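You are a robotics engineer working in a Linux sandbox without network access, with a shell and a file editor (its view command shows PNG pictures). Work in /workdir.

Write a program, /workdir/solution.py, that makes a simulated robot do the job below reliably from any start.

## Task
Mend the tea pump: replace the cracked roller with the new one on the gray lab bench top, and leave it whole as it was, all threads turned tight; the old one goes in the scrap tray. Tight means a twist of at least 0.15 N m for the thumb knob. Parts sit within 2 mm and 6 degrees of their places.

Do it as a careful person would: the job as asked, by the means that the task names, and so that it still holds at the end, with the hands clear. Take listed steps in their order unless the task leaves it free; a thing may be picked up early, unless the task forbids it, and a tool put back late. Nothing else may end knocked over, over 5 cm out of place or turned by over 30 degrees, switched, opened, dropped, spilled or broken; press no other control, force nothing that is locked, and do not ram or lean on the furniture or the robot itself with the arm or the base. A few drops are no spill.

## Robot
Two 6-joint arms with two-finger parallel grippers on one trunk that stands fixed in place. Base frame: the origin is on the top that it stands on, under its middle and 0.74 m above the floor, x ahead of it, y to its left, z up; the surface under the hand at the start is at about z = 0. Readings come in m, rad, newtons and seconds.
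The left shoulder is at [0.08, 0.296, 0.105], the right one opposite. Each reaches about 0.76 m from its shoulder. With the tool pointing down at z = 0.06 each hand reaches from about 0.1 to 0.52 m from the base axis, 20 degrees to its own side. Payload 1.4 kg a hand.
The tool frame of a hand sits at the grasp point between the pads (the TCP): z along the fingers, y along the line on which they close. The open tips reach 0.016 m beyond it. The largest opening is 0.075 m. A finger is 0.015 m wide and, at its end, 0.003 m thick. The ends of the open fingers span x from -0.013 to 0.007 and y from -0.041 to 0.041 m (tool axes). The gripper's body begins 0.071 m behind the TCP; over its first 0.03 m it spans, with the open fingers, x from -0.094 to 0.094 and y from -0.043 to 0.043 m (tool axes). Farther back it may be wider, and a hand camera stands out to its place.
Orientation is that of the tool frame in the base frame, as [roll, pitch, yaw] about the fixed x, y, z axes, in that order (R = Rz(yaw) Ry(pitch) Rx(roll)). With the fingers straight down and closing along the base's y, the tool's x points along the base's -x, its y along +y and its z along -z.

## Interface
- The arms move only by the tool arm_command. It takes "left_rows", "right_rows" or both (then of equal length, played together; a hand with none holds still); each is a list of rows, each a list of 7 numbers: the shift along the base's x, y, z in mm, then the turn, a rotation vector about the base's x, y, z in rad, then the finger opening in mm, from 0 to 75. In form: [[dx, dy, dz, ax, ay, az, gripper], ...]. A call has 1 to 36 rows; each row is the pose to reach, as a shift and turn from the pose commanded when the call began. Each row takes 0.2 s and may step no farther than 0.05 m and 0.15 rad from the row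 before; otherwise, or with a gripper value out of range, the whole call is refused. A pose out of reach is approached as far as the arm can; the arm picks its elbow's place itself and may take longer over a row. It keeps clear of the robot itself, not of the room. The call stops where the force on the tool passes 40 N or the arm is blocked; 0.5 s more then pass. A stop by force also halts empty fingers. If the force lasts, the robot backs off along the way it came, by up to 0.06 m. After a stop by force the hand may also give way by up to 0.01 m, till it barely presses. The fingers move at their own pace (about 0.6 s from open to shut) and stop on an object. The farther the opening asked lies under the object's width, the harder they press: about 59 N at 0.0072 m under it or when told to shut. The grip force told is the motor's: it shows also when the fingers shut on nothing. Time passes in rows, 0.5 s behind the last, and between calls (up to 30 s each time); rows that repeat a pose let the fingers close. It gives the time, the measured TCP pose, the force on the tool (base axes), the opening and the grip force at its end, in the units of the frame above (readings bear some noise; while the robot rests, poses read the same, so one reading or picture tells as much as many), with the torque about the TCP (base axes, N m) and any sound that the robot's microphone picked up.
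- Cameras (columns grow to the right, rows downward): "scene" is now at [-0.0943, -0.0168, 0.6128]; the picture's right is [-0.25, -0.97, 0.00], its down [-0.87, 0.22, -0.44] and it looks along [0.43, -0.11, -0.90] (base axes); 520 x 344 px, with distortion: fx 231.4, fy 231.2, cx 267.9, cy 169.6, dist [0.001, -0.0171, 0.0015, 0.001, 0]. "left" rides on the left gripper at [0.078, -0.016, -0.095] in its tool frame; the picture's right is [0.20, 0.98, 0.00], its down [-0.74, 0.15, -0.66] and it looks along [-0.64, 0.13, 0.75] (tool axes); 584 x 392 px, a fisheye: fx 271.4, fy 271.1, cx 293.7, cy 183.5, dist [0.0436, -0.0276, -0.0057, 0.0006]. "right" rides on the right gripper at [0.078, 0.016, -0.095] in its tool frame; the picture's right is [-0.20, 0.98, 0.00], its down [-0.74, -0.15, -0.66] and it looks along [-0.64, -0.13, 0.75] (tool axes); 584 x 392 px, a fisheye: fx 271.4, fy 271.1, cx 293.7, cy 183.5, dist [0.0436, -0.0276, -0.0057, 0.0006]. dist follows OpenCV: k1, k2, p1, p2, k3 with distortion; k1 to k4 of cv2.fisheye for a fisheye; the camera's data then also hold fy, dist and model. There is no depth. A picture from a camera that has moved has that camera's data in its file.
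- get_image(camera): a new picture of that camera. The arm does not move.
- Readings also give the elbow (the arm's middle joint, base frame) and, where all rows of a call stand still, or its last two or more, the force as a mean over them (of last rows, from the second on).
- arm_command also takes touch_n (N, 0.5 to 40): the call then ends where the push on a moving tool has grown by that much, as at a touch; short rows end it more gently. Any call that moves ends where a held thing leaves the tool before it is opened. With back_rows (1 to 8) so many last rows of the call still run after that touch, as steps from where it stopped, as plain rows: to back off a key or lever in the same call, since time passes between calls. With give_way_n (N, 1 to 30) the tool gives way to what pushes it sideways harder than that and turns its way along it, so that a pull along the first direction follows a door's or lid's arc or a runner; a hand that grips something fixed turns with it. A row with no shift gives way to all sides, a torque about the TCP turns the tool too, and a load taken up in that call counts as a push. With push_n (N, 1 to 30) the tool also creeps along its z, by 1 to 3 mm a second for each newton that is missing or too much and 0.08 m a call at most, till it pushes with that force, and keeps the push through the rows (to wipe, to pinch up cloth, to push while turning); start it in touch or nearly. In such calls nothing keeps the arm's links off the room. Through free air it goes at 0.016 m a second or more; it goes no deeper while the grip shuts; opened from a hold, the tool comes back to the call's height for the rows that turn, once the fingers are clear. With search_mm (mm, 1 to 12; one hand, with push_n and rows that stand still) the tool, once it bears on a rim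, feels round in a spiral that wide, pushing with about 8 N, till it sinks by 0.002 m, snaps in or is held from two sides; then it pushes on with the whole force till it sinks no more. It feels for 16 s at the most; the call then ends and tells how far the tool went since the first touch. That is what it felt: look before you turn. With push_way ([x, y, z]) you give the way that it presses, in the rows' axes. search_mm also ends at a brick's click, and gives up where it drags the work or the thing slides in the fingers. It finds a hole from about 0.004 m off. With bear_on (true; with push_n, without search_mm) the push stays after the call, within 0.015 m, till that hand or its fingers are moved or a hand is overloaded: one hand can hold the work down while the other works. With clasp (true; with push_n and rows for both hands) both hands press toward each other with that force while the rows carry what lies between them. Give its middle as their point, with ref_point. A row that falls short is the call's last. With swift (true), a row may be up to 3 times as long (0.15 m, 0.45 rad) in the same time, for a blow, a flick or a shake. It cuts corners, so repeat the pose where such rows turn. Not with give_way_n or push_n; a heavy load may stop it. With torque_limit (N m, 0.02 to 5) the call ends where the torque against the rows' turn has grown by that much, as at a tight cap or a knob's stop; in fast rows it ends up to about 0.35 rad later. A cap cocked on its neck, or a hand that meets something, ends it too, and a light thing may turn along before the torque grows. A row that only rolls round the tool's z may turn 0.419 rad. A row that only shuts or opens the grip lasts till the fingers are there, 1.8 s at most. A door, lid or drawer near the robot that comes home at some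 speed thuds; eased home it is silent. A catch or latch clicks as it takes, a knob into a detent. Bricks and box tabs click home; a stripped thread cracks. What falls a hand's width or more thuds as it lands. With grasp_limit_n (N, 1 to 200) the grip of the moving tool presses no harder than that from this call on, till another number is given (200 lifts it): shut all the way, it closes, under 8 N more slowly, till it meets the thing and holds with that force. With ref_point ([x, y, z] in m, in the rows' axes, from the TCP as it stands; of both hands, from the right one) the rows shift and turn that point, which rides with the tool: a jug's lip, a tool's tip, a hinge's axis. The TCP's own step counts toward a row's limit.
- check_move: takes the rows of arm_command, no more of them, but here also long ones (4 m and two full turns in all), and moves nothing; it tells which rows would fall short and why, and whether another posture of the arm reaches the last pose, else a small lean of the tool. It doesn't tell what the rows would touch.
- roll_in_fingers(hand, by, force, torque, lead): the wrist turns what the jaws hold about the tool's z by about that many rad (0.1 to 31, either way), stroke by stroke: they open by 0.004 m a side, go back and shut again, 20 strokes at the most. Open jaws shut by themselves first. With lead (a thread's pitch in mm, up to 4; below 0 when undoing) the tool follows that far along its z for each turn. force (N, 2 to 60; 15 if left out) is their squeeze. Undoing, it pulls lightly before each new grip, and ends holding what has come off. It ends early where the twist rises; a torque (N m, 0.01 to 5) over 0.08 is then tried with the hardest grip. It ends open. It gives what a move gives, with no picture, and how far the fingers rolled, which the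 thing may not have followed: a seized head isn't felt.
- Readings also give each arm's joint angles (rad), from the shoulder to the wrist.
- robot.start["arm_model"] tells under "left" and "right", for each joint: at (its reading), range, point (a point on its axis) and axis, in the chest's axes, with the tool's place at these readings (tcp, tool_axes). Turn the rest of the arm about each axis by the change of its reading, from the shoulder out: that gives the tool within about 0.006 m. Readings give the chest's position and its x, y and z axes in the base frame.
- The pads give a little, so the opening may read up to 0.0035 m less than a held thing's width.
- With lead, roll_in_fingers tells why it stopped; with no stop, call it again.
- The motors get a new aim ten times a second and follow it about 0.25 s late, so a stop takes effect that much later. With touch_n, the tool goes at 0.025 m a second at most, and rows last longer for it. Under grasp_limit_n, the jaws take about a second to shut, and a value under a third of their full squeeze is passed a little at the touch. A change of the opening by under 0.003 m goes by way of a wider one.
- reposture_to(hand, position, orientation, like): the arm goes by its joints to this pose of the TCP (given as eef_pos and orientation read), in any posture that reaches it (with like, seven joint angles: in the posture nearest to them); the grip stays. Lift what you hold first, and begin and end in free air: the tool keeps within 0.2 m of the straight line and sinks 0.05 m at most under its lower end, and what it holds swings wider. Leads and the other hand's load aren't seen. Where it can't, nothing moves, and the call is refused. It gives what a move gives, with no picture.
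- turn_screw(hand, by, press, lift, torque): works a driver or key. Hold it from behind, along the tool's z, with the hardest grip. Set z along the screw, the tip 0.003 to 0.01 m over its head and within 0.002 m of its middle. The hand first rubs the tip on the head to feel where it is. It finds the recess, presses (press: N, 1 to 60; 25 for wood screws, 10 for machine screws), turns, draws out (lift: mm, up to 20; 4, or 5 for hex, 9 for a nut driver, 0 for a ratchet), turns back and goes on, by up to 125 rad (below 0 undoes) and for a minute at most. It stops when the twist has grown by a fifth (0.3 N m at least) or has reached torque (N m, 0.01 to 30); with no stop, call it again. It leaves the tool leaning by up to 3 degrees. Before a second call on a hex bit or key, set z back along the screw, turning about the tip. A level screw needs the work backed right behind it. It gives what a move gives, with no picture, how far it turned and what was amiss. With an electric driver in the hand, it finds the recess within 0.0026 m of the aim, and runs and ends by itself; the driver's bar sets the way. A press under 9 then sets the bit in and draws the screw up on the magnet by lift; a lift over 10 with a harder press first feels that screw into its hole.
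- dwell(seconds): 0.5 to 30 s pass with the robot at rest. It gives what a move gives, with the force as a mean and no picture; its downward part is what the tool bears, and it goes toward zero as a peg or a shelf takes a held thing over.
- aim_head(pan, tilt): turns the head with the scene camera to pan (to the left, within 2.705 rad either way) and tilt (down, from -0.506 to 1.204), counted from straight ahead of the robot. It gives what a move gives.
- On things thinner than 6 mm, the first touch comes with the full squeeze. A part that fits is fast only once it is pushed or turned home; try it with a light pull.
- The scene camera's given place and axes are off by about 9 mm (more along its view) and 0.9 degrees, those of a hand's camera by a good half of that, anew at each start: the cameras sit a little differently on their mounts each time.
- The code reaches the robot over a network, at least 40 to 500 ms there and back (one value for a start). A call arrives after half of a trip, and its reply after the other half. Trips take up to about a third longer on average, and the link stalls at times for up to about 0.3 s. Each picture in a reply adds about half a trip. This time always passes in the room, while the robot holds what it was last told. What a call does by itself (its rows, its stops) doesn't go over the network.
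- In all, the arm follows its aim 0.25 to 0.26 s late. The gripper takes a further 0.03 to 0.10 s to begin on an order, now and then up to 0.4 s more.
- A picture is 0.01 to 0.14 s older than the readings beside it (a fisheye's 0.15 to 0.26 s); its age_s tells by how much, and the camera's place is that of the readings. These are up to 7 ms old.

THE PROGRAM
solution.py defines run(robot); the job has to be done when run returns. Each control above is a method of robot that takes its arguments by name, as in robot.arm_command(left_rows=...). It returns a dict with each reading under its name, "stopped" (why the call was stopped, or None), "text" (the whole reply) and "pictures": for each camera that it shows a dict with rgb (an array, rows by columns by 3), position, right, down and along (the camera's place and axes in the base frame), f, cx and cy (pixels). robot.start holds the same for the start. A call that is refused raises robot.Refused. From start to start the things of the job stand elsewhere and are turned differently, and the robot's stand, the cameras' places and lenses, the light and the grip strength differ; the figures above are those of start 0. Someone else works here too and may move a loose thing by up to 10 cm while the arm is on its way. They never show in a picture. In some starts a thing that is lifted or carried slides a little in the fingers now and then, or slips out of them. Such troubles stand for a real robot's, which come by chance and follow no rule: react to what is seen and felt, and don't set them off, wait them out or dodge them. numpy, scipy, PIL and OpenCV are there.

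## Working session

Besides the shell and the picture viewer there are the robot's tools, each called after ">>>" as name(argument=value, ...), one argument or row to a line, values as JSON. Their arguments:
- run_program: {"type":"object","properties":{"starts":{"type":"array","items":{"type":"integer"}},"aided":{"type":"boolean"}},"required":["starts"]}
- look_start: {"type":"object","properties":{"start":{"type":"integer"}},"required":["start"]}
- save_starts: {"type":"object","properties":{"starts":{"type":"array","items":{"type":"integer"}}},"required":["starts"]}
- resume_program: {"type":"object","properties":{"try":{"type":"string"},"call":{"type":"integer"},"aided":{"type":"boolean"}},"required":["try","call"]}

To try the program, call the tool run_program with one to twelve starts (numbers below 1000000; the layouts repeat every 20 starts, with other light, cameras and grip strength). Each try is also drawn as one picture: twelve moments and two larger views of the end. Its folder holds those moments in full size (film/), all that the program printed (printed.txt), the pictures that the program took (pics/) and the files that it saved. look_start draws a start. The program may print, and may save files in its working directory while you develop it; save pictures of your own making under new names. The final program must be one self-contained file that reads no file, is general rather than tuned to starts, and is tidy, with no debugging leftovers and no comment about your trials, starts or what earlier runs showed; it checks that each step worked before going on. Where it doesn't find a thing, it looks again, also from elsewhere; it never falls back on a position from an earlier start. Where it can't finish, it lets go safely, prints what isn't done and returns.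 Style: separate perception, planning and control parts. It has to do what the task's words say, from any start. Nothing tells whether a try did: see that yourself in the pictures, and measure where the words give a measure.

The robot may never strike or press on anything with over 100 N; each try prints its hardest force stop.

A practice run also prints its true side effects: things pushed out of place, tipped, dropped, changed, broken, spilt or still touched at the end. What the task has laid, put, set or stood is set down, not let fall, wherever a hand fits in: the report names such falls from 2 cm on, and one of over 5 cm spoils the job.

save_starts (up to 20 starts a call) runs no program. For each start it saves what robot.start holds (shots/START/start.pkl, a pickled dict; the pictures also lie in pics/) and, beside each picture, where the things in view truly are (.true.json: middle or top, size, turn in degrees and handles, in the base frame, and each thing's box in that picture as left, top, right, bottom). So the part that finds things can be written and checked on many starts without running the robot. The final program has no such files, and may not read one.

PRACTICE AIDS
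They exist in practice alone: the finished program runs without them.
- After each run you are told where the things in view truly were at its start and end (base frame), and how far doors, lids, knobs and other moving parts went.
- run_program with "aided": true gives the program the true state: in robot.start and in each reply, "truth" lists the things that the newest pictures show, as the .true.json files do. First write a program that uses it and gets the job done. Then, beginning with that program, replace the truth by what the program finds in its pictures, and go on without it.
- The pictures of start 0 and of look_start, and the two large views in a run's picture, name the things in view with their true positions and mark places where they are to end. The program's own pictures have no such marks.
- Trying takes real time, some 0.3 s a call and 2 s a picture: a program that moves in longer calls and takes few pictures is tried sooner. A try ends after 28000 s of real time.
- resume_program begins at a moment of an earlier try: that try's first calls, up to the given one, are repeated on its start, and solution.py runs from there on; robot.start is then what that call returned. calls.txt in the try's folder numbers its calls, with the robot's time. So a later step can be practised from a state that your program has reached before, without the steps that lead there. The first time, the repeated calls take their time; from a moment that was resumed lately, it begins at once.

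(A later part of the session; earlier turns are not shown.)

```bash
cd /workdir; cat src/50_planning.py src/60_hand.py
```

```text
# ======================================================================================
# Planning: which hand, how it is turned, which way it goes and where parts are laid down
# ======================================================================================

YAW_STEP = 15 * DEG
YAWS = YAW_STEP * np.arange(24)
LEANS = DEG * np.array([0, 8, 16, 24, -12, 32, -24, -31])
STEEP_LEANS = DEG * np.array([42, -38])  # from one to the other, the hand turns a tumbled part up
STROKE = 120 * DEG
CLEAR_HEIGHT = 142.0  # whatever is above this passes over the pump
MAST_BERTH = 160.0  # this far from the mast, a hand may turn freely
TRAVEL_STEP, TURN_STEP = 30.0, 0.11  # mm and rad a row
NO_ROOM = 100.0  # the cost of a parking place that is not clear
CLOSE_SHAVE = 30.0  # the cost of a pose that does not keep the usual distance from things
TRIED_BEFORE = 5.0  # the cost of a grasp like one that has come to nothing
TURNED_ROUND = 4.0  # the cost of fitting a part that is not round otherwise than it was


@dataclass
class Grasp:
    hand: object
    yaw: float  # of the tool, from the part's own x
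    lean: float
    offset: tuple = (0, 0)  # from the usual place: along the part's own y, and up

    def tool(self, part):
        by_the_ends = part.on_side() and abs(np.sin(self.yaw)) < 0.5
        point = apply(part.pose, (0, self.offset[0], part.height / 2 if by_the_ends else part.pinch)) + self.offset[1] * UP
        turn = turn_vector(part.pose[:3, :3]) if part.askew() else yaw_of(squared(part.pose)) * UP
        return make_pose(point, turn) @ pinching(np.zeros(3), self.yaw, self.lean)

    def turned(self, angle):
        return replace(self, yaw=self.yaw + angle)


def fitting_poses(part, pose):
    """All poses in which a part serves as in this one, each with its cost."""
    return [(TURNED_ROUND if yaw and part.period else 0.0, swung(pose, yaw))
            for yaw in YAWS[::max(1, round(part.period / YAW_STEP))]]


def lift_needed(part):
    """How far a part goes straight up before it may swing."""
    return max(5.0, part.tips[0] + 8 - part.pose[2, 3]) if part.on_post() else 35.0


class Planner:
    def __init__(self, workplace, hands):
        self.workplace, self.hands = workplace, hands
        self.failures = []  # tool poses at which a grasp has come to nothing

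    def _gaps(self, hand, points, bodies=()):
        """How far each point of a hand is from some bodies and from the rest of the robot."""
        obstacles = [*bodies, MAST.at(hand.model.trunk()), PEDESTAL.at(upright(*hand.model.foot()[:2], 0))]
        obstacles += [RESTING_ARM.at(other.rest_pose()) for other in self.hands if other is not hand]
        return np.min([body.clearance(points) for body in obstacles], axis=0)

    def _risk(self, hand, tool):
        """A grade of how near to tall things a hand comes that is high up."""
        points = apply(tool, hand.model.skin(tool, WIDE_OPEN))
        return self.workplace.burial(points - 50 * UP) // 25 + 3 * (self._gaps(hand, points).min() < 5)

    def crossing(self, hand, start, end):
        """Poses by which a hand crosses over, turning as the wrist allows, drawn in as far as tall things demand."""
        model = hand.model
        rolled = model.roll(end) - model.roll(start)
        turn = rolled + wrap(yaw_of(end) - yaw_of(start) - rolled)

        def kept(wrist, centre, least, most):
            offset = (wrist[:3, 3] - centre) * (1, 1, 0)
            return shifted(wrist, unit(offset) * np.clip(np.linalg.norm(offset), least, most) - offset)

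        def route(reach):
            first, last = (kept(tool @ make_pose(ROLL_AXIS), model.foot(), 0, reach) for tool in (start, end))
            shares = np.linspace(0, 1, int(1.2 * max(apart(first, last) / TRAVEL_STEP, abs(turn) / TURN_STEP)) + 2)
            wrists = [swung(part_way(first, swung(last, -turn), share), share * turn) for share in shares]
            return [kept(wrist, model.trunk()[:3, 3], MAST_BERTH, np.inf) @ make_pose(-ROLL_AXIS) for wrist in wrists]

        return min(map(route, (np.inf, 380, 330, 280, 230)), key=lambda tools: max(self._risk(hand, tool) for tool in tools))

    def vantage(self, hand, place, twist, height):
        """A free pose high up from which a hand's camera overlooks a place."""
        foot, bearing = hand.model.foot(), hand.model.bearing(place[:3, 3])
        tools = [tool_down((*(foot + reach * heading(bearing))[:2], height), bearing + twist)
                 for reach in np.arange(np.clip(apart(place, make_pose(foot)), 190, 350), 160, -20)]
        return min(tools, key=lambda tool: self._risk(hand, tool))

    def strain(self, hand, tool, part, moved):
        """How awkward a tool pose at a part is; infinite where it is out of reach or in collision."""
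        model = hand.model
        skin = model.skin(tool, part.gape)
        points, behind_tips = apply(tool, skin), (TIP_REACH - skin[:, 2]).clip(0, 90)
        gaps = self._gaps(hand, points, self.workplace.bodies(moved)) - 0.1 * behind_tips
        if (gaps + 0.06 * behind_tips).min() < 0.3 or points[behind_tips > 30, 2].min() < 4:
            return np.inf
        leeway = model.leeway(tool)
        if part.on_post():
            leeway = min(leeway, model.leeway(raised(tool, lift_needed(part))))
        if leeway < -0.005:
            return np.inf
        reach = apart(tool @ make_pose(ROLL_AXIS), make_pose(model.foot()))
        crowding = 5 * ramp(gaps, 10, 0).mean() + 0.04 * self.workplace.burial(points) + 0.08 * self.workplace.intrusion(points)
        crowding += CLOSE_SHAVE - 3 * gaps.min() if gaps.min() < 0 else 0.0
        repeats = sum(ramp(difference(tool, failure), 30, 0) for failure in self.failures)
        return (crowding + TRIED_BEFORE * repeats + 2 * ramp(leeway, 0.1, 0) + 10 * abs(tool[2, 1])
                + 0.15 * model.roll(tool) ** 2 + 1.5 * ramp(reach, 380, 500))

    def _strains(self, grasp, part, moved):
        """The strain of a grasp at each yaw; on a thread, the worst over a whole stroke."""
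        allowed = np.ones(len(YAWS), bool)
        if isinstance(part.solids[0], Box):
            allowed = np.abs(np.sin(YAWS)) > 0.99
        elif part.on_side():
            allowed = (np.sin(YAWS) * np.sign(grasp.lean) if grasp.lean in STEEP_LEANS else np.cos(4 * YAWS)) > 0.99
        strains = np.full(len(YAWS), np.inf)
        strains[allowed] = [self.strain(grasp.hand, replace(grasp, yaw=yaw).tool(part), part, moved) for yaw in YAWS[allowed]]
        if part.threaded and part.on_post():
            strains = ndimage.maximum_filter1d(strains, round(STROKE / YAW_STEP) + 1, mode="wrap")
        return strains

    @staticmethod
    def _styles(part, parking):
        """The leans and offsets with which a part may be gripped, with their costs, the best first."""
        styles = [(6 * max(lean, -2 * lean), lean, (0, 0)) for lean in LEANS]
        if parking and not part.on_post():
            offsets = [(0, 3)] + [(along, 0) for along in (-25, 25, -50, 50) if isinstance(part.solids[0], Box)]
            styles += [(cost + 8, lean, offset) for cost, lean, _ in styles for offset in offsets]
        if parking and part.tumbled():
            styles = [(-10.0, lean, (0, 0)) for lean in STEEP_LEANS] + styles
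        return styles

    def grasp(self, part, goal=None):
        """The easiest grasp of a part with which it can also be put at the goal or else be parked, or None."""
        best, least = None, np.inf if goal is None else CLOSE_SHAVE
        detours = {hand: 0.0 if goal is not None else self._parking_places(hand, part)[0][0] for hand in self.hands}
        for (cost, lean, offset), hand in itertools.product(self._styles(part, goal is None), self.hands):
            cost, grasp = cost + 0.3 * hand.resting + detours[hand], Grasp(hand, 0.0, lean, offset)
            if cost >= least:
                continue
            costs = cost + self._strains(grasp, part, part)
            if goal is not None and costs.min() < least:
                there, options = self._strains(grasp, part.at(goal), part), fitting_poses(part, goal)
                costs += np.min([extra + np.roll(there, -number * len(YAWS) // len(options))
                                 for number, (extra, _) in enumerate(options)], axis=0)
            for index in np.argsort(costs):
                if costs[index] < least and hand.may_go(grasp.turned(YAWS[index]).tool(part)):
                    best, least = grasp.turned(YAWS[index]), costs[index]
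        DEV.say('plan', part.name, best and (best.hand.side, round(best.yaw / DEG), round(best.lean / DEG), best.offset), least)  #DEV
        return best

    def stroke(self, knob, grasp):
        """The grasp, turned to the middle of the easiest stroke at the knob's seat."""
        return replace(grasp, yaw=YAWS[self._strains(grasp, knob.at(knob.seat), knob).argmin()])

    def release(self, hand, options):
        """Of (cost, pose) options for the part in a hand, the cheapest first, the easiest pose; or None."""
        best, least = None, NO_ROOM
        for cost, pose in options:
            if cost >= least:
                break
            tool, placed = pose @ inverse(hand.hold), hand.load.at(pose)
            cost += self.strain(hand, tool, placed, hand.load)
            if cost < least and placed.tumbled():
                cost += min(self._strains(Grasp(hand, 0.0, lean), placed, hand.load).min() for lean in STEEP_LEANS)
            if cost < least and hand.may_go(tool):
                best, least = pose, cost
        DEV.say('release', None if best is None else DEV.tw(np.eye(4), best), least)  #DEV
        return best

    def _parking_places(self, hand, part):
        """Costs, spots and yaws for a part on the bench, the best first: near the pump, with room all round."""
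        room, spots = self.workplace.room(part), self.workplace.cells[::4, ::4].reshape(-1, 3)
        reach = np.linalg.norm(spots[:, :2] - hand.model.foot()[:2], axis=1)
        ahead, aside, _ = apply(inverse(hand.model.trunk()), spots).T
        clutter = self.workplace.look_up(self.workplace.clutter, spots + 100 * unit((spots - hand.model.foot()) * (1, 1, 0)))
        trouble = (np.linalg.norm(spots, axis=1) / 60 + 2 * ramp(np.abs(reach - 290), 50, 140) + 1.5 * ramp(ahead, 250, 400)
                   + 3 * ramp(np.hypot(ahead, aside), 200, 120) + 2 * ramp(clutter, 100, 200))
        handy = (np.abs(reach - 300) < 130) & (ahead > 90)
        spots, trouble = spots[handy], trouble[handy]
        footprint = level_grid((0, 0), 90, 7.0).reshape(-1, 3)
        footprint = footprint[part.solids[0].beside(footprint) < (30 if part.tumbled() else 12)]
        options = []
        for yaw in YAWS[::2]:
            spare = self.workplace.look_up(room, spots[:, None] + apply(upright(0, 0, 0, yaw), footprint)).min(1)
            costs = trouble + 1.5 * ramp(spare, 30, 8) + NO_ROOM * (spare < 8)
            options += [(cost, spot, yaw) for cost, spot in zip(costs, spots)]
        return sorted(options, key=lambda option: option[0])[:900]

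    def parking(self, hand):
        """Costs and poses on the bare bench for the part in a hand, as upright as the hand can set it down."""
        part = hand.load
        leans = np.linspace(*STEEP_LEANS, 81)
        turns = [pinching(np.zeros(3), 0.0, lean) @ hand.hold for lean in leans]
        tilts = np.array([tilt_of(pose) for pose in turns])
        turned = turns[np.argmin(np.abs(wrap(tilts, QUARTER)) + 0.4 * tilts + 0.15 * np.abs(leans))]
        return ((cost, part.put_on(spot, swung(turned, yaw - yaw_of(squared(turned)))))
                for cost, spot, yaw in self._parking_places(hand, part))


# ======================================================================================
# Control: one hand
# ======================================================================================

MAX_ROWS = 36
RESTING_GAPE = 12.0
LIGHT_GRIP, FIRM_GRIP, HARDEST_GRIP = 18.0, 45.0, 200.0
FRESH_HOLD = spread(1.2, 0.4, 0.7, 0.5 * DEG, DEG, 1.5 * DEG)
SLID_HOLD = spread(4.0, 0.5, 3.0, 0.7 * DEG, 7 * DEG, 4 * DEG)


class Mishap(Exception):
    """Something went otherwise than planned; another attempt may mend it."""


class OutOfReach(Mishap):
    """A move has not been begun because the arm could not follow it."""


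class Link:
    """The robot and its newest readings."""

    def __init__(self, robot):
        self.robot, self.readings = robot, dict(robot.start)

    def call(self, control, **arguments):
        try:
            reply = getattr(self.robot, control)(**arguments)
        except self.robot.Refused as refusal:
            raise Mishap(f"{control} was refused: {refusal}") from refusal
        self.readings.update(reply)
        return reply

    def view(self, camera):
        return View(self.call("get_image", camera=camera)["pictures"][camera])


def told_pose(readings, side):
    turn = Rotation.from_euler("xyz", readings[f"{side}_orientation"])
    return make_pose(np.array(readings[f"{side}_eef_pos"]) * 1000, turn.as_rotvec())


class Hand:
    """Moves one hand in true world poses, and keeps track of its calibration and of what it holds."""

    def __init__(self, link, side, planner, base):
        self.link, self.side, self.planner, self.workplace = link, side, planner, planner.workplace
        start = link.robot.start
        self.model = ArmModel(start["arm_model"][side], np.array(start["chest position"]) * 1000, base)
        self.aim = self.reading = told_pose(link.readings, side)
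        self.mount = self.given_mount = inverse(told_pose(start, side)) @ View(start["pictures"][side]).pose
        self.correction, self.anchored = np.eye(4), False
        self.grip, self.resting = self.opening(), False
        self.load = self.hold = self.expected_hold = None

    def value(self, name):
        return np.array(self.link.readings[f"{self.side}_{name}"], float)

    def opening(self):
        return min(1000 * float(self.value("gripper_width")), WIDE_OPEN)

    def _joints(self, reading):
        return self.model.joints_of_reading(reading, self.value("joint angles")[JOINTS])

    def pose(self):
        """Where the tool truly is."""
        return self.model.true_pose(self._joints(self.reading)) @ self.correction

    def aimed_pose(self):
        return self.model.true_pose(self._joints(self.aim)) @ self.correction

    def rest_pose(self):
        return self.model.base @ tool_down((*(self.model.points[0, :2] + (190, 0)), 185), 0.0)

    # Looking

    def calibrate_camera(self):
        """Finds how the camera sits on the hand from the outline of the open fingers."""
        view = self.link.view(self.side)
        view.pose = self.given_mount
        fit = fit_outline(view, Body(finger_outline(self.opening()), np.eye(4)), spread(5, 4, 6, *[0.35 * DEG] * 3),
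                          reaches=(40, 20, 12, 6, 4, 4))
        DEV.say('fingers', self.side, fit.support, DEV.tw(np.eye(4), fit.pose))  #DEV
        if fit.support > 0.7:
            self.mount = inverse(fit.pose) @ self.given_mount
        return fit.support > 0.7

    def look(self, pressing=False):
        """Takes a picture, places it in the world by the pump, and checks how the load sits."""
        view = self.link.view(self.side)
        self.reading = view.pose @ inverse(self.given_mount)
        joints = self._joints(self.reading)
        tool = self.model.true_pose(joints)
        view.pose = tool @ self.mount
        view.hide_hand(tool, self.opening())
        load = [self.load.at(tool @ self.hold)] if self.load else []
        fit = sight_pump(view.without(load, 5), self.model.uncertainty(joints, 2.0 if pressing else 1.0),
                         self.workplace.bodies(PUMP, self.load))
        self.anchored = fit.matched >= 60 and fit.support > 0.65
        if self.anchored:
            tool = inverse(fit.pose) @ tool
            view.pose = tool @ self.mount
            if not pressing:
                self.model.learn(joints, tool, 4 * fit.covariance)
        self.correction = inverse(self.model.true_pose(joints)) @ tool
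        DEV.say('look', self.side, fit.matched, fit.traced, 'innov', DEV.tw(fit.pose @ tool, tool), 'at', tool[:3, 3])  #DEV
        if self.load:
            self._check_hold(view, tool)
        return view

    def _check_hold(self, view, tool):
        expected, others = self.load.at(tool @ self.expected_hold), self.workplace.bodies(self.load)
        from_pinch = make_pose(-PINCH) @ self.expected_hold
        fit = fit_outline(view, expected, carried(FRESH_HOLD, from_pinch), others, (9, 4, 3), tool @ self.hold)
        if fit.support < 0.75:
            wider = fit_outline(view, expected, carried(SLID_HOLD, from_pinch), others, (24, 10, 4, 3))
            DEV.say('   wider', fit.support, wider.support, DEV.tw(expected.pose, wider.pose))  #DEV
            if wider.matched > max(15, fit.matched) and wider.support > max(0.6, fit.support + 0.12):
                fit, self.expected_hold = wider, inverse(tool) @ wider.pose
        if fit.matched >= 12 and fit.support > 0.5:
            self.hold = inverse(tool) @ fit.pose
        self.load.pose = tool @ self.hold
        DEV.say('   hold', fit.matched, fit.traced, DEV.tw(self.expected_hold, self.hold), DEV.tw(np.eye(4), self.load.pose), DEV.true(self.load))  #DEV

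    # Moving

    def _row(self, aim, grip):
        return [round(float(value), 6) for value in (*(aim - self.aim)[:3, 3], *turn_vector(aim[:3, :3] @ self.aim[:3, :3].T), grip)]

    def _send(self, steps, **options):
        """Commands (aim, grip) steps and checks that the load is still held. Tells why they were stopped, if they were."""
        reply = self.link.call("arm_command", **{f"{self.side}_rows": [self._row(*step) for step in steps]}, **options)
        stopped = reply["stopped"] or ("out of reach" if "out of reach" in reply["text"] else None)
        self.reading, (self.aim, self.grip) = told_pose(reply, self.side), steps[-1]
        if stopped:
            self.aim = self.reading
        if self.load:
            part = self.load
            part.pose = self.pose() @ self.hold
            if not self.grips(part):
                self.load = None
                raise Mishap(f"the {part.name} left the fingers")
        return stopped

    def _aim_for(self, pose):
        joints = self.model.solve(pose @ inverse(self.correction))
        if np.linalg.norm((self.model.true_pose(joints) @ self.correction - pose)[:3, 3]) > 10:
            raise OutOfReach(f"the way is out of the {self.side} hand's reach")
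        return self.model.read_pose(joints)

    def play(self, poses, grips, **options):
        """Runs the tool through true poses, one a row. Tells why the call was stopped, if it was."""
        aims = [self._aim_for(pose) for pose in poses]
        turn_step, self.resting = 0.44 if options.get("swift") else 0.148, False
        steps = [(aim, grip) for start, end, grip in zip([self.aim] + aims, aims, grips)
                 for aim in between(start, end, 48, turn_step)]
        for first in range(0, len(steps), MAX_ROWS):
            stopped = self._send(steps[first:first + MAX_ROWS], **options)
            if stopped:
                return stopped
        return None

    def move(self, *goals, step=TRAVEL_STEP, grip=None):
        """Moves straight through the goals, by at most step mm a row, and comes to rest. A new grip begins after the first."""
        legs = [between(start, goal, step, TURN_STEP) for start, goal in zip((self.aimed_pose(), *goals), goals)]
        later = [*itertools.chain(*legs[1:]), *goals[-1:] * 3]
        stopped = self.play(legs[0] + later, [self.grip] * len(legs[0]) + [self.grip if grip is None else grip] * len(later))
        if stopped:
            raise Mishap(f"the {self.side} hand was stopped: {stopped}")

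    def _move_freely(self, *goals, **options):
        """Rows count from the robot's own aim, which is not told; in free air the tool rests on it on average."""
        self.move(*goals, **options)
        DEV.say('      lag', (self.reading - self.aim)[:3, 3])  #DEV
        self.aim = twisted(self.aim, 0.25 * twist_between(self.aim, self.reading))

    def nudge(self, goal, step):
        """A short move that makes up for the way by which the tool now trails its aim."""
        self.move(goal @ inverse(self.reading) @ self.aim, step=step)

    def settle(self, goal, tolerance):
        """Nudges the tool till it is at the goal."""
        for _ in range(4):
            miss = apply(self.pose(), PINCH) - apply(goal, PINCH)
            if np.linalg.norm(miss * (1, 1, 0.6)) < tolerance:
                break
            self.nudge(goal, TRAVEL_STEP)
        DEV.say('settled', apply(self.pose(), PINCH) - apply(goal, PINCH))  #DEV

    def rise(self, start, height, step):
        self._move_freely(start, raised(start, height), step=step)

    def over(self, tool):
        """The pose above a tool pose in which the hand and its load pass over the pump."""
        levels = np.r_[apply(tool, hand_skin(SHUT))[:, 2], self.load.at(tool @ self.hold).levels() if self.load else []]
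        return raised(tool, max(0.0, CLEAR_HEIGHT - levels.min()))

    def _way_over(self, goal):
        start, end = self.over(self.aimed_pose()), self.over(goal)
        return [start, *map(self.over, self.planner.crossing(self, start, end)), end]

    def travel(self, goal, grip=None):
        """Goes up, across and down to a pose."""
        self._move_freely(*self._way_over(goal), goal, grip=grip)

    def may_go(self, goal):
        """Whether the robot's body leaves room for the hand at a pose and a little way round it."""
        if min(apart(goal @ make_pose(-100 * UP), post) for post in (make_pose(self.model.foot()), self.model.trunk())) > 185:
            return True
        poses = self._way_over(goal)[::-3][::-1] + [shifted(goal, 5 * heading(yaw) - 3 * UP) for yaw in YAWS[::6]]
        rows = [self._row(self.model.read_pose(self.model.solve(pose)), self.grip) for pose in poses]
        return "body" not in self.link.call("check_move", **{f"{self.side}_rows": rows})["text"]

    def back_off(self):
        """Lets go of whatever is not its load, and goes straight up into the clear."""
        if not self.load:
            self.set_grip(self.grip or min(self.opening() + 12, WIDE_OPEN))
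        self._move_freely(self.pose(), self.over(self.pose()), step=6)

    def rest(self):
        if not self.resting:
            self.travel(self.rest_pose(), RESTING_GAPE)
            self.resting = True

    # Gripping

    def set_grip(self, opening, **options):
        self._send([(self.aim, opening)] * 2, **options)

    def grips(self, part):
        return -4.5 < self.opening() - part.span(self.pose()) < 2

    def take_hold(self, part, grasp):
        """Shuts the fingers on a part. They centre it and square it up."""
        self.set_grip(SHUT, grasp_limit_n=FIRM_GRIP)
        if not self.grips(part):
            raise Mishap(f"the fingers shut to {self.opening():.1f} mm instead of on the {part.name}")
        offset = twist_between(self.pose(), grasp.tool(part))[:3] * (1, 0, 1)
        self.hold = self.expected_hold = shifted(inverse(grasp.tool(part)) @ part.pose, offset)
        self.load = part
        DEV.say('took', part.name, self.opening(), offset)  #DEV

    def let_go(self, part):
        """Takes the push off, opens and draws the fingers up clear of the part."""
        self.move(self.pose())
        self.load = None
        self.set_grip(part.gape)
        self.rise(self.pose(), np.ptp(part.levels()) + 16, 8)
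```

```bash
cd /workdir; cat src/35_finding.py src/40_kinematics.py
```

```text
# ======================================================================================
# Perception: finding things on the bench
# ======================================================================================

CELL = 2.0
FLAT = spread(4, 4, 1.2, 0.3 * DEG, 0.3 * DEG, 7 * DEG)
ASKEW = spread(4, 4, 5, 10 * DEG, 10 * DEG, 7 * DEG)
ON_POST = spread(0.4, 0.4, 2, DEG, DEG, 2 * DEG)


def likely_poses(view, body, centre, radius, count):
    """Upright poses near a place at which the top face has its colour and its holes, the best first."""
    face = body.solids[0]
    cells = level_grid(centre, radius + 60, CELL, centre[2] + face.top)
    pixels = view.project(cells)
    seen = sample(view.usable, pixels)
    match, light = sample(view.match(face.colour), pixels) * seen, sample(view.light, pixels)
    ring = np.abs(np.linalg.norm(level_grid((0, 0), 6, CELL), axis=2) - 6) < 0.5
    pits = ramp(cv2.erode(light, ring.astype(np.uint8)) - light, 0, 0.2) * seen
    pits = cv2.GaussianBlur(cv2.dilate(pits, np.ones((3, 3))), (0, 0), 0.6)

    yaws = np.arange(0, max(body.period, DEG), (3 if body.holes() else 10) * DEG)
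    best, best_yaw = np.zeros(seen.shape), np.zeros(seen.shape)
    for yaw in yaws:
        outside = face.beside(apply(upright(0, 0, 0, -yaw), level_grid((0, 0), 110, CELL)))
        inner, outer = outside < -1, (outside > 3) & (outside < 11)
        score = cv2.filter2D(match, -1, inner / inner.sum() - outer / outer.sum())
        offsets = [apply(upright(0, 0, 0, yaw), (*hole.centre, 0))[1::-1] / CELL for hole in body.holes()]
        if offsets:
            score += 0.7 * np.min([ndimage.shift(pits, -np.round(offset), order=0) for offset in offsets], axis=0)
        best, best_yaw = np.maximum(best, score), np.where(score > best, yaw, best_yaw)

    best[np.linalg.norm(cells[..., :2] - np.asarray(centre)[:2], axis=2) > radius] = 0
    poses = []
    while len(poses) < count and best.max() > 0.15:
        peak = np.unravel_index(best.argmax(), best.shape)
        poses.append(upright(*cells[peak][:2], centre[2], best_yaw[peak]))
        DEV.scores = DEV.scores + [best.max()] if len(poses) > 1 else [best.max()]  #DEV
        best[np.linalg.norm(cells - cells[peak], axis=2) < 20] = 0
    return poses


def refine(view, part, others, freedom):
    """Fits a part that is about where it is thought to be. The freedom is that of its middle, in the world's axes."""
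    covariance = carried(freedom, shifted(part.pose, -part.middle()))
    fit = fit_outline(view, part, covariance, others, (20, 10, 4, 3) if freedom is ASKEW and part.period else (10, 4, 3))
    if part.period and isinstance(part.solids[0], Cylinder) and fit.support > 0.4 and fit.holes < 0.6:
        turned = [part.at(fit.pose @ upright(0, 0, 0, yaw)) for yaw in np.linspace(-0.5, 0.5, 15) * part.period]
        fit = max((fit_outline(view, guess, covariance, others, (6, 3)) for guess in turned), key=lambda trial: trial.matched)
    if fit.support > 0.4:  #DEV
        DEV.say('refine', part.name, fit.matched, fit.traced, fit.holes, part.at(fit.pose).middle(), yaw_of(fit.pose) / DEG, tilt_of(fit.pose) / DEG, DEV.true(part))  #DEV
    return fit


def floor_under(points, bodies):
    """The height of the highest upward face at each point's place."""
    return np.max([np.where(solid.beside(apply(inverse(body.pose), points)) < 0, body.pose[2, 3] + solid.top, 0)
                   for body in bodies for solid in body.bulk()], axis=0)


def fit_resting(view, part, others):
    """Fits a part as resting flat on what is under it or, if it is adrift and that is clearly better, askew."""
    if part.askew():
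        return refine(view, part, others, ASKEW)
    foot = (*part.middle()[:2], floor_under(part.middle(), others) if part.adrift else 0.0)
    flat = refine(view, part.at(part.put_on(foot, squared(part.pose))), others, FLAT)
    if not part.adrift or flat.support > 0.85:
        return flat
    askew = refine(view, part, others, ASKEW)
    return askew if askew.support > max(0.6, flat.support + 0.12) else flat


def resting_poses(view, part, glimpse, others):
    """All the poses in which a part may rest to appear in a view where it was glimpsed."""
    if not part.adrift:
        return [glimpse]
    eye = view.pose[:3, 3] - part.height * UP
    ray = glimpse[:3, 3] - eye
    feet = eye + np.outer(np.arange(0, STUD_TIP, 0.5) - eye[2], ray / ray[2])
    turns = [glimpse] + [attitude(yaw, tilt) for tilt in part.tumbles
                         for yaw in np.arange(12 if tilt == QUARTER else 1) * 30 * DEG]
    poses = [part.put_on(foot, turned) for foot in feet[np.abs(floor_under(feet, others) - feet[:, 2]) < 0.25]
             for turned in turns]
    if part.tumbles:
        return poses
    slants = [(0, 0, 0, *(30 * DEG * heading(yaw))) for yaw in np.arange(8) * 45 * DEG]
    return poses + [twisted(pose, slant) for pose in poses for slant in slants]


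def find_pump(view, bodies):
    """The pose of the robot's base in the world, from a view that is placed in the base frame; or None."""
    for guess in likely_poses(view, PUMP, (280, 0, 0), 330, 15):
        base = make_pose(-guess[:3, 3])
        for _ in range(2):
            move, score = match_colours(view.moved(base), bodies, spread(14, 14, 0.1, 1e-4, 1e-4, 15 * DEG))
            base = inverse(move) @ base
        DEV.say('pump', score)  #DEV
        if score > 0.72:
            fit = fit_outline(view.moved(base), PUMP, spread(3, 3, 0.1, 1e-4, 1e-4, 3 * DEG), bodies[1:], (4, 3))
            return inverse(fit.pose) @ base
    return None


def sight_pump(view, covariance, others):
    """Fits the pump in a hand's view, first by its colours if it may lie far from where it is expected."""
    if np.trace(covariance[3:, 3:]) < DEG ** 2:
        return fit_outline(view, PUMP, covariance, others, (10, 5, 4))
    start, _ = match_colours(view, [PUMP, *others], covariance)
    return fit_outline(view, PUMP, covariance, others, (20, 10, 5, 4), start)


def brownness(view, roller, others):
    """How much of what is in sight of a roller's top is brown; None if too little is in sight."""
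    points = apply(roller.pose, [6 * heading(angle) + roller.height * UP for angle in np.arange(24) * 15 * DEG])
    eye = view.pose[:3, 3]
    hits, _ = cast_rays(others, eye, unit(points - eye))
    points = points[view.sees(points) & (hits.min(0) > np.linalg.norm(points - eye, axis=1))]
    return sample(view.match("wood"), view.project(points)[None]).mean() if len(points) >= 8 else None


class Workplace:
    """What is known of the bench: where the things of the job are, and where else it is bare."""

    CELL, RADIUS = 4.0, 560.0

    def __init__(self):
        self.knobs = [KNOB.seated_at(stud, KNOB_SEAT) for stud in STUDS]
        self.bridge = BRIDGE.seated_at(SHAFT, BRIDGE_SEAT)
        self.collar = COLLAR.seated_at(SHAFT, COLLAR_SEAT)
        self.disc = DISC.seated_at(SHAFT, DISC_SEAT)
        self.rollers = [ROLLER.seated_at(pin, ROLLER_SEAT) for pin in PINS]
        self.cracked_roller, self.new_roller, self.tray = replace(CRACKED), replace(ROLLER), replace(TRAY)
        self.cells = level_grid((0, 0), self.RADIUS, self.CELL)
        self.bare = np.zeros(self.cells.shape[:2], bool)
        self.known = np.zeros_like(self.bare)
        self.depth = self.clutter = np.zeros(self.bare.shape)  # how far inside other things, and how high these may be

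    def bodies(self, *left_out):
        every = (PUMP, *self.knobs, self.bridge, self.collar, self.disc, *self.rollers, self.new_roller, self.tray)
        return [TRAY_SHELL.at(body.pose) if body is self.tray else body
                for body in every if body.pose is not None and body not in left_out]

    def mark_cracked(self, roller):
        self.rollers[self.rollers.index(roller)] = self.cracked_roller
        self.cracked_roller.pose = self.cracked_roller.seat = self.new_roller.seat = roller.seat

    def in_tray(self, part):
        return part.middle()[2] < self.tray.height and self.tray.clearance((*part.middle()[:2], self.tray.middle()[2])) < -6

    def glimpses(self, view, part, centre, radius):
        """Places round a centre where a view shows something like a part, and where no other thing was before."""
        others = self.bodies(part)
        if part.adrift:
            others = [body for body in others if isinstance(body, Part) and body.solids[0].colour == part.solids[0].colour]
        poses = likely_poses(view.without(others, 1), part, centre, radius, 12)
        return [pose for pose in poses if self.look_up(self.depth, pose[:3, 3]) < 10 - part.solids[0].beside(np.zeros(3))][:5]

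    def search(self, view, part, centre, radius):
        """The pose of a part that a view shows within some way of a place, or None."""
        others, glimpses, fits = self.bodies(part), self.glimpses(view, part, (*centre[:2], 0), radius), []
        if part.adrift and np.linalg.norm(centre[:2]) < radius:
            glimpses += self.glimpses(view, part, (0, 0, DISC_SEAT), 90)
            fits = [refine(view, part.at(raised(part.seat, lift)), others, ON_POST)
                    for lift in np.arange(0, part.tips[0] - part.seat[2, 3] + 3, 4.5)]
        fits += [fit_resting(view, part.at(pose), others)
                 for glimpse in glimpses for pose in resting_poses(view, part, glimpse, others)]
        best = max(fits, key=lambda fit: fit.evidence, default=None)
        return best.pose if best and best.evidence > 10 else None

    def follow(self, view, part):
        """The pose of a part that should be where it was last seen but may have been moved, or None."""
        fit = fit_resting(view, part, self.bodies(part))
        elsewhere = None if fit.support > 0.75 else self.search(view, part, part.middle(), 130)
        return fit.pose if elsewhere is None and fit.support > 0.45 else elsewhere

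    def map_bench(self, view):
        """Adds the bare bench in a view. Unknown things are taken to be tall if they are large."""
        pixels = view.project(self.cells)
        brush = np.linalg.norm(level_grid((0, 0), 14, self.CELL), axis=2) < 14
        patches = ndimage.binary_opening(sample(view.bare(), pixels) > 0.5, brush)
        self.bare |= ndimage.binary_propagation(self.distance_to(~patches) > 40, mask=patches)
        self.known |= sample(view.usable - view.without(self.bodies(), 5).usable, pixels) > 0.5
        self.depth = self.distance_to(self.bare | self.known)
        large = self.distance_to(self.depth > 45) < 65
        self.clutter = np.minimum(np.where(large, 175 + 1.2 * self.depth, 3 * self.depth), 250) * ~self.known

    def block_under(self, part):
        self.bare &= part.clearance(self.cells + part.middle()[2] * UP) > 10

    def burial(self, points):
        """How deep the deepest of some points comes into the clutter, with a margin."""
        return (self.look_up(self.clutter, points) + 25 - np.maximum(points[:, 2], 25)).clip(0, 200).max()

    def intrusion(self, points):
        """How far some points would push the clutter aside."""
        return self.look_up(self.depth, points[points[:, 2] < self.look_up(self.clutter, points)]).max(initial=0)

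    def distance_to(self, cells):
        return self.CELL * ndimage.distance_transform_edt(~cells)

    def look_up(self, grid, points):
        indices = np.round((points[..., :2] + self.RADIUS) / self.CELL).astype(int).clip(0, len(grid) - 1)
        return grid[indices[..., 1], indices[..., 0]]

    def room(self, *left_out):
        """For each cell, the distance to the nearest thing on the bench."""
        room = self.distance_to(~self.bare)
        return np.min([room] + [body.clearance(self.cells + 4 * UP) for body in self.bodies(*left_out)], axis=0)


# ======================================================================================
# Perception: where a hand truly is
# ======================================================================================

JOINTS = [0, 1, 3, 4, 5, 6]


def tool_down(position, yaw):
    """A tool pose with the fingers straight down and the hand's camera looking toward the yaw."""
    return upright(*position, yaw) @ np.diag([-1.0, 1.0, -1.0, 1.0])


def pinching(point, yaw, lean=0.0):
    """The tool pose that has a point between the fingertips, leaning about the line on which they close."""
    return tool_down(point + 5 * abs(np.sin(lean)) * UP, yaw) @ make_pose(turn=(0, -lean, 0)) @ make_pose(-PINCH)


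class ArmModel:
    """An arm's kinematics, with a Kalman filter for the errors of its readings.

    The errors are: a twist of the whole arm about the pump (6) and about its own foot (6), the
    zeros of the joints (6), the sag of two wrist joints (2) and a twist of the tool (6).
    """

    PRIOR = spread(*[15, 12, 1, 0.1 * DEG, 0.1 * DEG, 2 * DEG], *[4] * 3, *[DEG] * 3, *[1.2 * DEG] * 3,
                   *[2.2 * DEG] * 3, 0.01 * DEG, 0.01 * DEG, *[0.5] * 3, *[0.25 * DEG] * 3)
    PLAY = spread(*[0.5] * 3, *[0.15 * DEG] * 3)

    def __init__(self, description, chest, base):
        self.zero = np.array(description["at"])[JOINTS]
        self.low, self.high = (np.array(description["range"])[JOINTS] + (0.03, -0.03)).T
        self.points = np.array(description["point"])[JOINTS] * 1000 + chest
        self.axes = unit(np.array(description["axis"], float)[JOINTS])
        self.tool_at_zero = make_pose(np.array(description["tcp"]) * 1000 + chest,
                                      turn_vector(np.array(description["tool_axes"]).T))
        self.base = base
        self.errors, self.covariance = np.zeros(len(self.PRIOR)), self.PRIOR

    def chain(self, joints):
        """The tool's pose in the base frame, and a point and the axis of each joint."""
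        link, points, axes = np.eye(4), [], []
        for point, axis, angle in zip(self.points, self.axes, joints - self.zero):
            step = make_pose(point, axis * angle)
            step[:3, 3] -= step[:3, :3] @ point
            link = link @ step
            points.append(link[:3, :3] @ point + link[:3, 3])
            axes.append(link[:3, :3] @ axis)
        return link @ self.tool_at_zero, np.array(points), np.array(axes)

    def read_pose(self, joints):
        return self.chain(joints)[0]

    def true_pose(self, joints, errors=None):
        errors = self.errors if errors is None else errors
        tool, points, axes = self.chain(joints)
        lever = apply(tool, (-40, 0, -100)) - points[3:5]
        angles = joints + errors[12:18]
        angles[3:5] += errors[18:20] * (lever[:, 0] * axes[3:5, 1] - lever[:, 1] * axes[3:5, 0])
        foot = twisted(make_pose(self.points[0]), errors[6:12]) @ make_pose(-self.points[0])
        return twisted(twisted(np.eye(4), errors[:6]) @ self.base @ foot @ self.read_pose(angles), errors[20:])

    def _approach(self, forward, frame, goal, joints, margin):
        """Damped Newton steps toward a pose. At a joint's limit the place is kept and the tool leans."""
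        weights = np.array([1.0] * 3 + [12.0] * 3)
        low, high = self.low + margin, self.high - margin
        joints = np.clip(joints, low, high)
        for _ in range(25):
            pose = forward(joints)
            miss = np.r_[frame.T @ (goal[:3, 3] - pose[:3, 3]), frame.T @ turn_vector(goal[:3, :3] @ pose[:3, :3].T)] * weights
            tool, points, axes = self.chain(joints)
            jacobian = np.c_[np.cross(axes, tool[:3, 3] - points), axes].T * weights[:, None]
            for _ in range(3):
                step = np.linalg.solve(jacobian.T @ jacobian + (1e-3 + 0.02 * miss @ miss) * np.eye(6), jacobian.T @ miss)
                blocked = np.where(step > 0, joints >= high, joints <= low) & (step != 0)
                if not blocked.any():
                    break
                jacobian[:, blocked] = 0
            joints = np.clip(joints + step / max(1, np.abs(step).max() / 0.4), low, high)
            if np.abs(step).max() < 3e-4:
                break
        return joints

    def joints_of_reading(self, pose, rough_joints):
        return self._approach(self.read_pose, np.eye(3), pose, rough_joints, -1.0)

    def trunk(self):
        """The pose of the robot's base, as far as this arm has learnt it."""
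        return twisted(np.eye(4), self.errors[:6]) @ self.base

    def foot(self):
        return apply(self.trunk(), self.points[0])

    def bearing(self, position):
        """The direction in which the arm reaches out to a place."""
        offset = np.asarray(position)[:2] - self.foot()[:2]
        return np.arctan2(offset[1], offset[0])

    def roll(self, tool):
        """How far the wrist is rolled at a tool pose."""
        return wrap(yaw_of(tool) + np.pi - self.bearing(apply(tool, ROLL_AXIS - 130 * UP)))

    def solve(self, goal):
        """Joint readings at which the tool truly is at the goal, or as near as it gets."""
        roll = self.roll(goal)
        swing = wrap(yaw_of(goal) + np.pi - roll - yaw_of(self.base))
        guess = np.array([swing * np.sign(self.axes[0, 2]), 0.3, 1.6, 1.24, np.pi / 2, roll * np.sign(self.axes[5, 2])])
        return self._approach(self.true_pose, self.base[:3, :3], goal, guess, 0.06 * ramp(goal[2, 3], 145, 175))

    def skin(self, tool, opening):
        """Points all over the hand, the wrist and the forearm, in tool axes."""
        return np.vstack([hand_skin(opening), apply(upright(*ROLL_AXIS, self.roll(tool)), WRIST_SKIN)])

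    def leeway(self, goal):
        """How far the joints stay from their limits at a pose; negative if it is out of reach."""
        joints = self.solve(goal)
        miss = twist_between(goal, self.true_pose(joints))
        return np.minimum(joints - self.low, self.high - joints).min() - np.linalg.norm(miss * ([0.02] * 3 + [1] * 3))

    def _sensitivity(self, joints, errors):
        """How the world seems to move, seen from the hand, with each error."""
        pose = self.true_pose(joints, errors)
        steps = np.sqrt(np.diag(self.PRIOR)) * 1e-3
        return np.array([twist_between(np.eye(4), pose @ inverse(self.true_pose(joints, errors + step)))
                         for step in np.diag(steps)]).T / steps

    def uncertainty(self, joints, play=1.0):
        sensitivity = self._sensitivity(joints, self.errors)
        at_tool = sensitivity[:, -6:]
        return sensitivity @ self.covariance @ sensitivity.T + play ** 2 * at_tool @ self.PLAY @ at_tool.T

    def learn(self, joints, tool, noise):
        """Takes in a sighting of the tool's true pose."""
        errors = self.errors
        for _ in range(3):
            sensitivity = self._sensitivity(joints, errors)
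            at_tool = sensitivity[:, -6:]
            total = sensitivity @ self.covariance @ sensitivity.T + at_tool @ self.PLAY @ at_tool.T + noise
            gain = self.covariance @ sensitivity.T @ np.linalg.inv(total)
            surprise = twist_between(np.eye(4), self.true_pose(joints, errors) @ inverse(tool))
            errors = self.errors + gain @ (surprise + sensitivity @ (errors - self.errors))
        self.errors, self.covariance = errors, self.covariance - gain @ total @ gain.T
```

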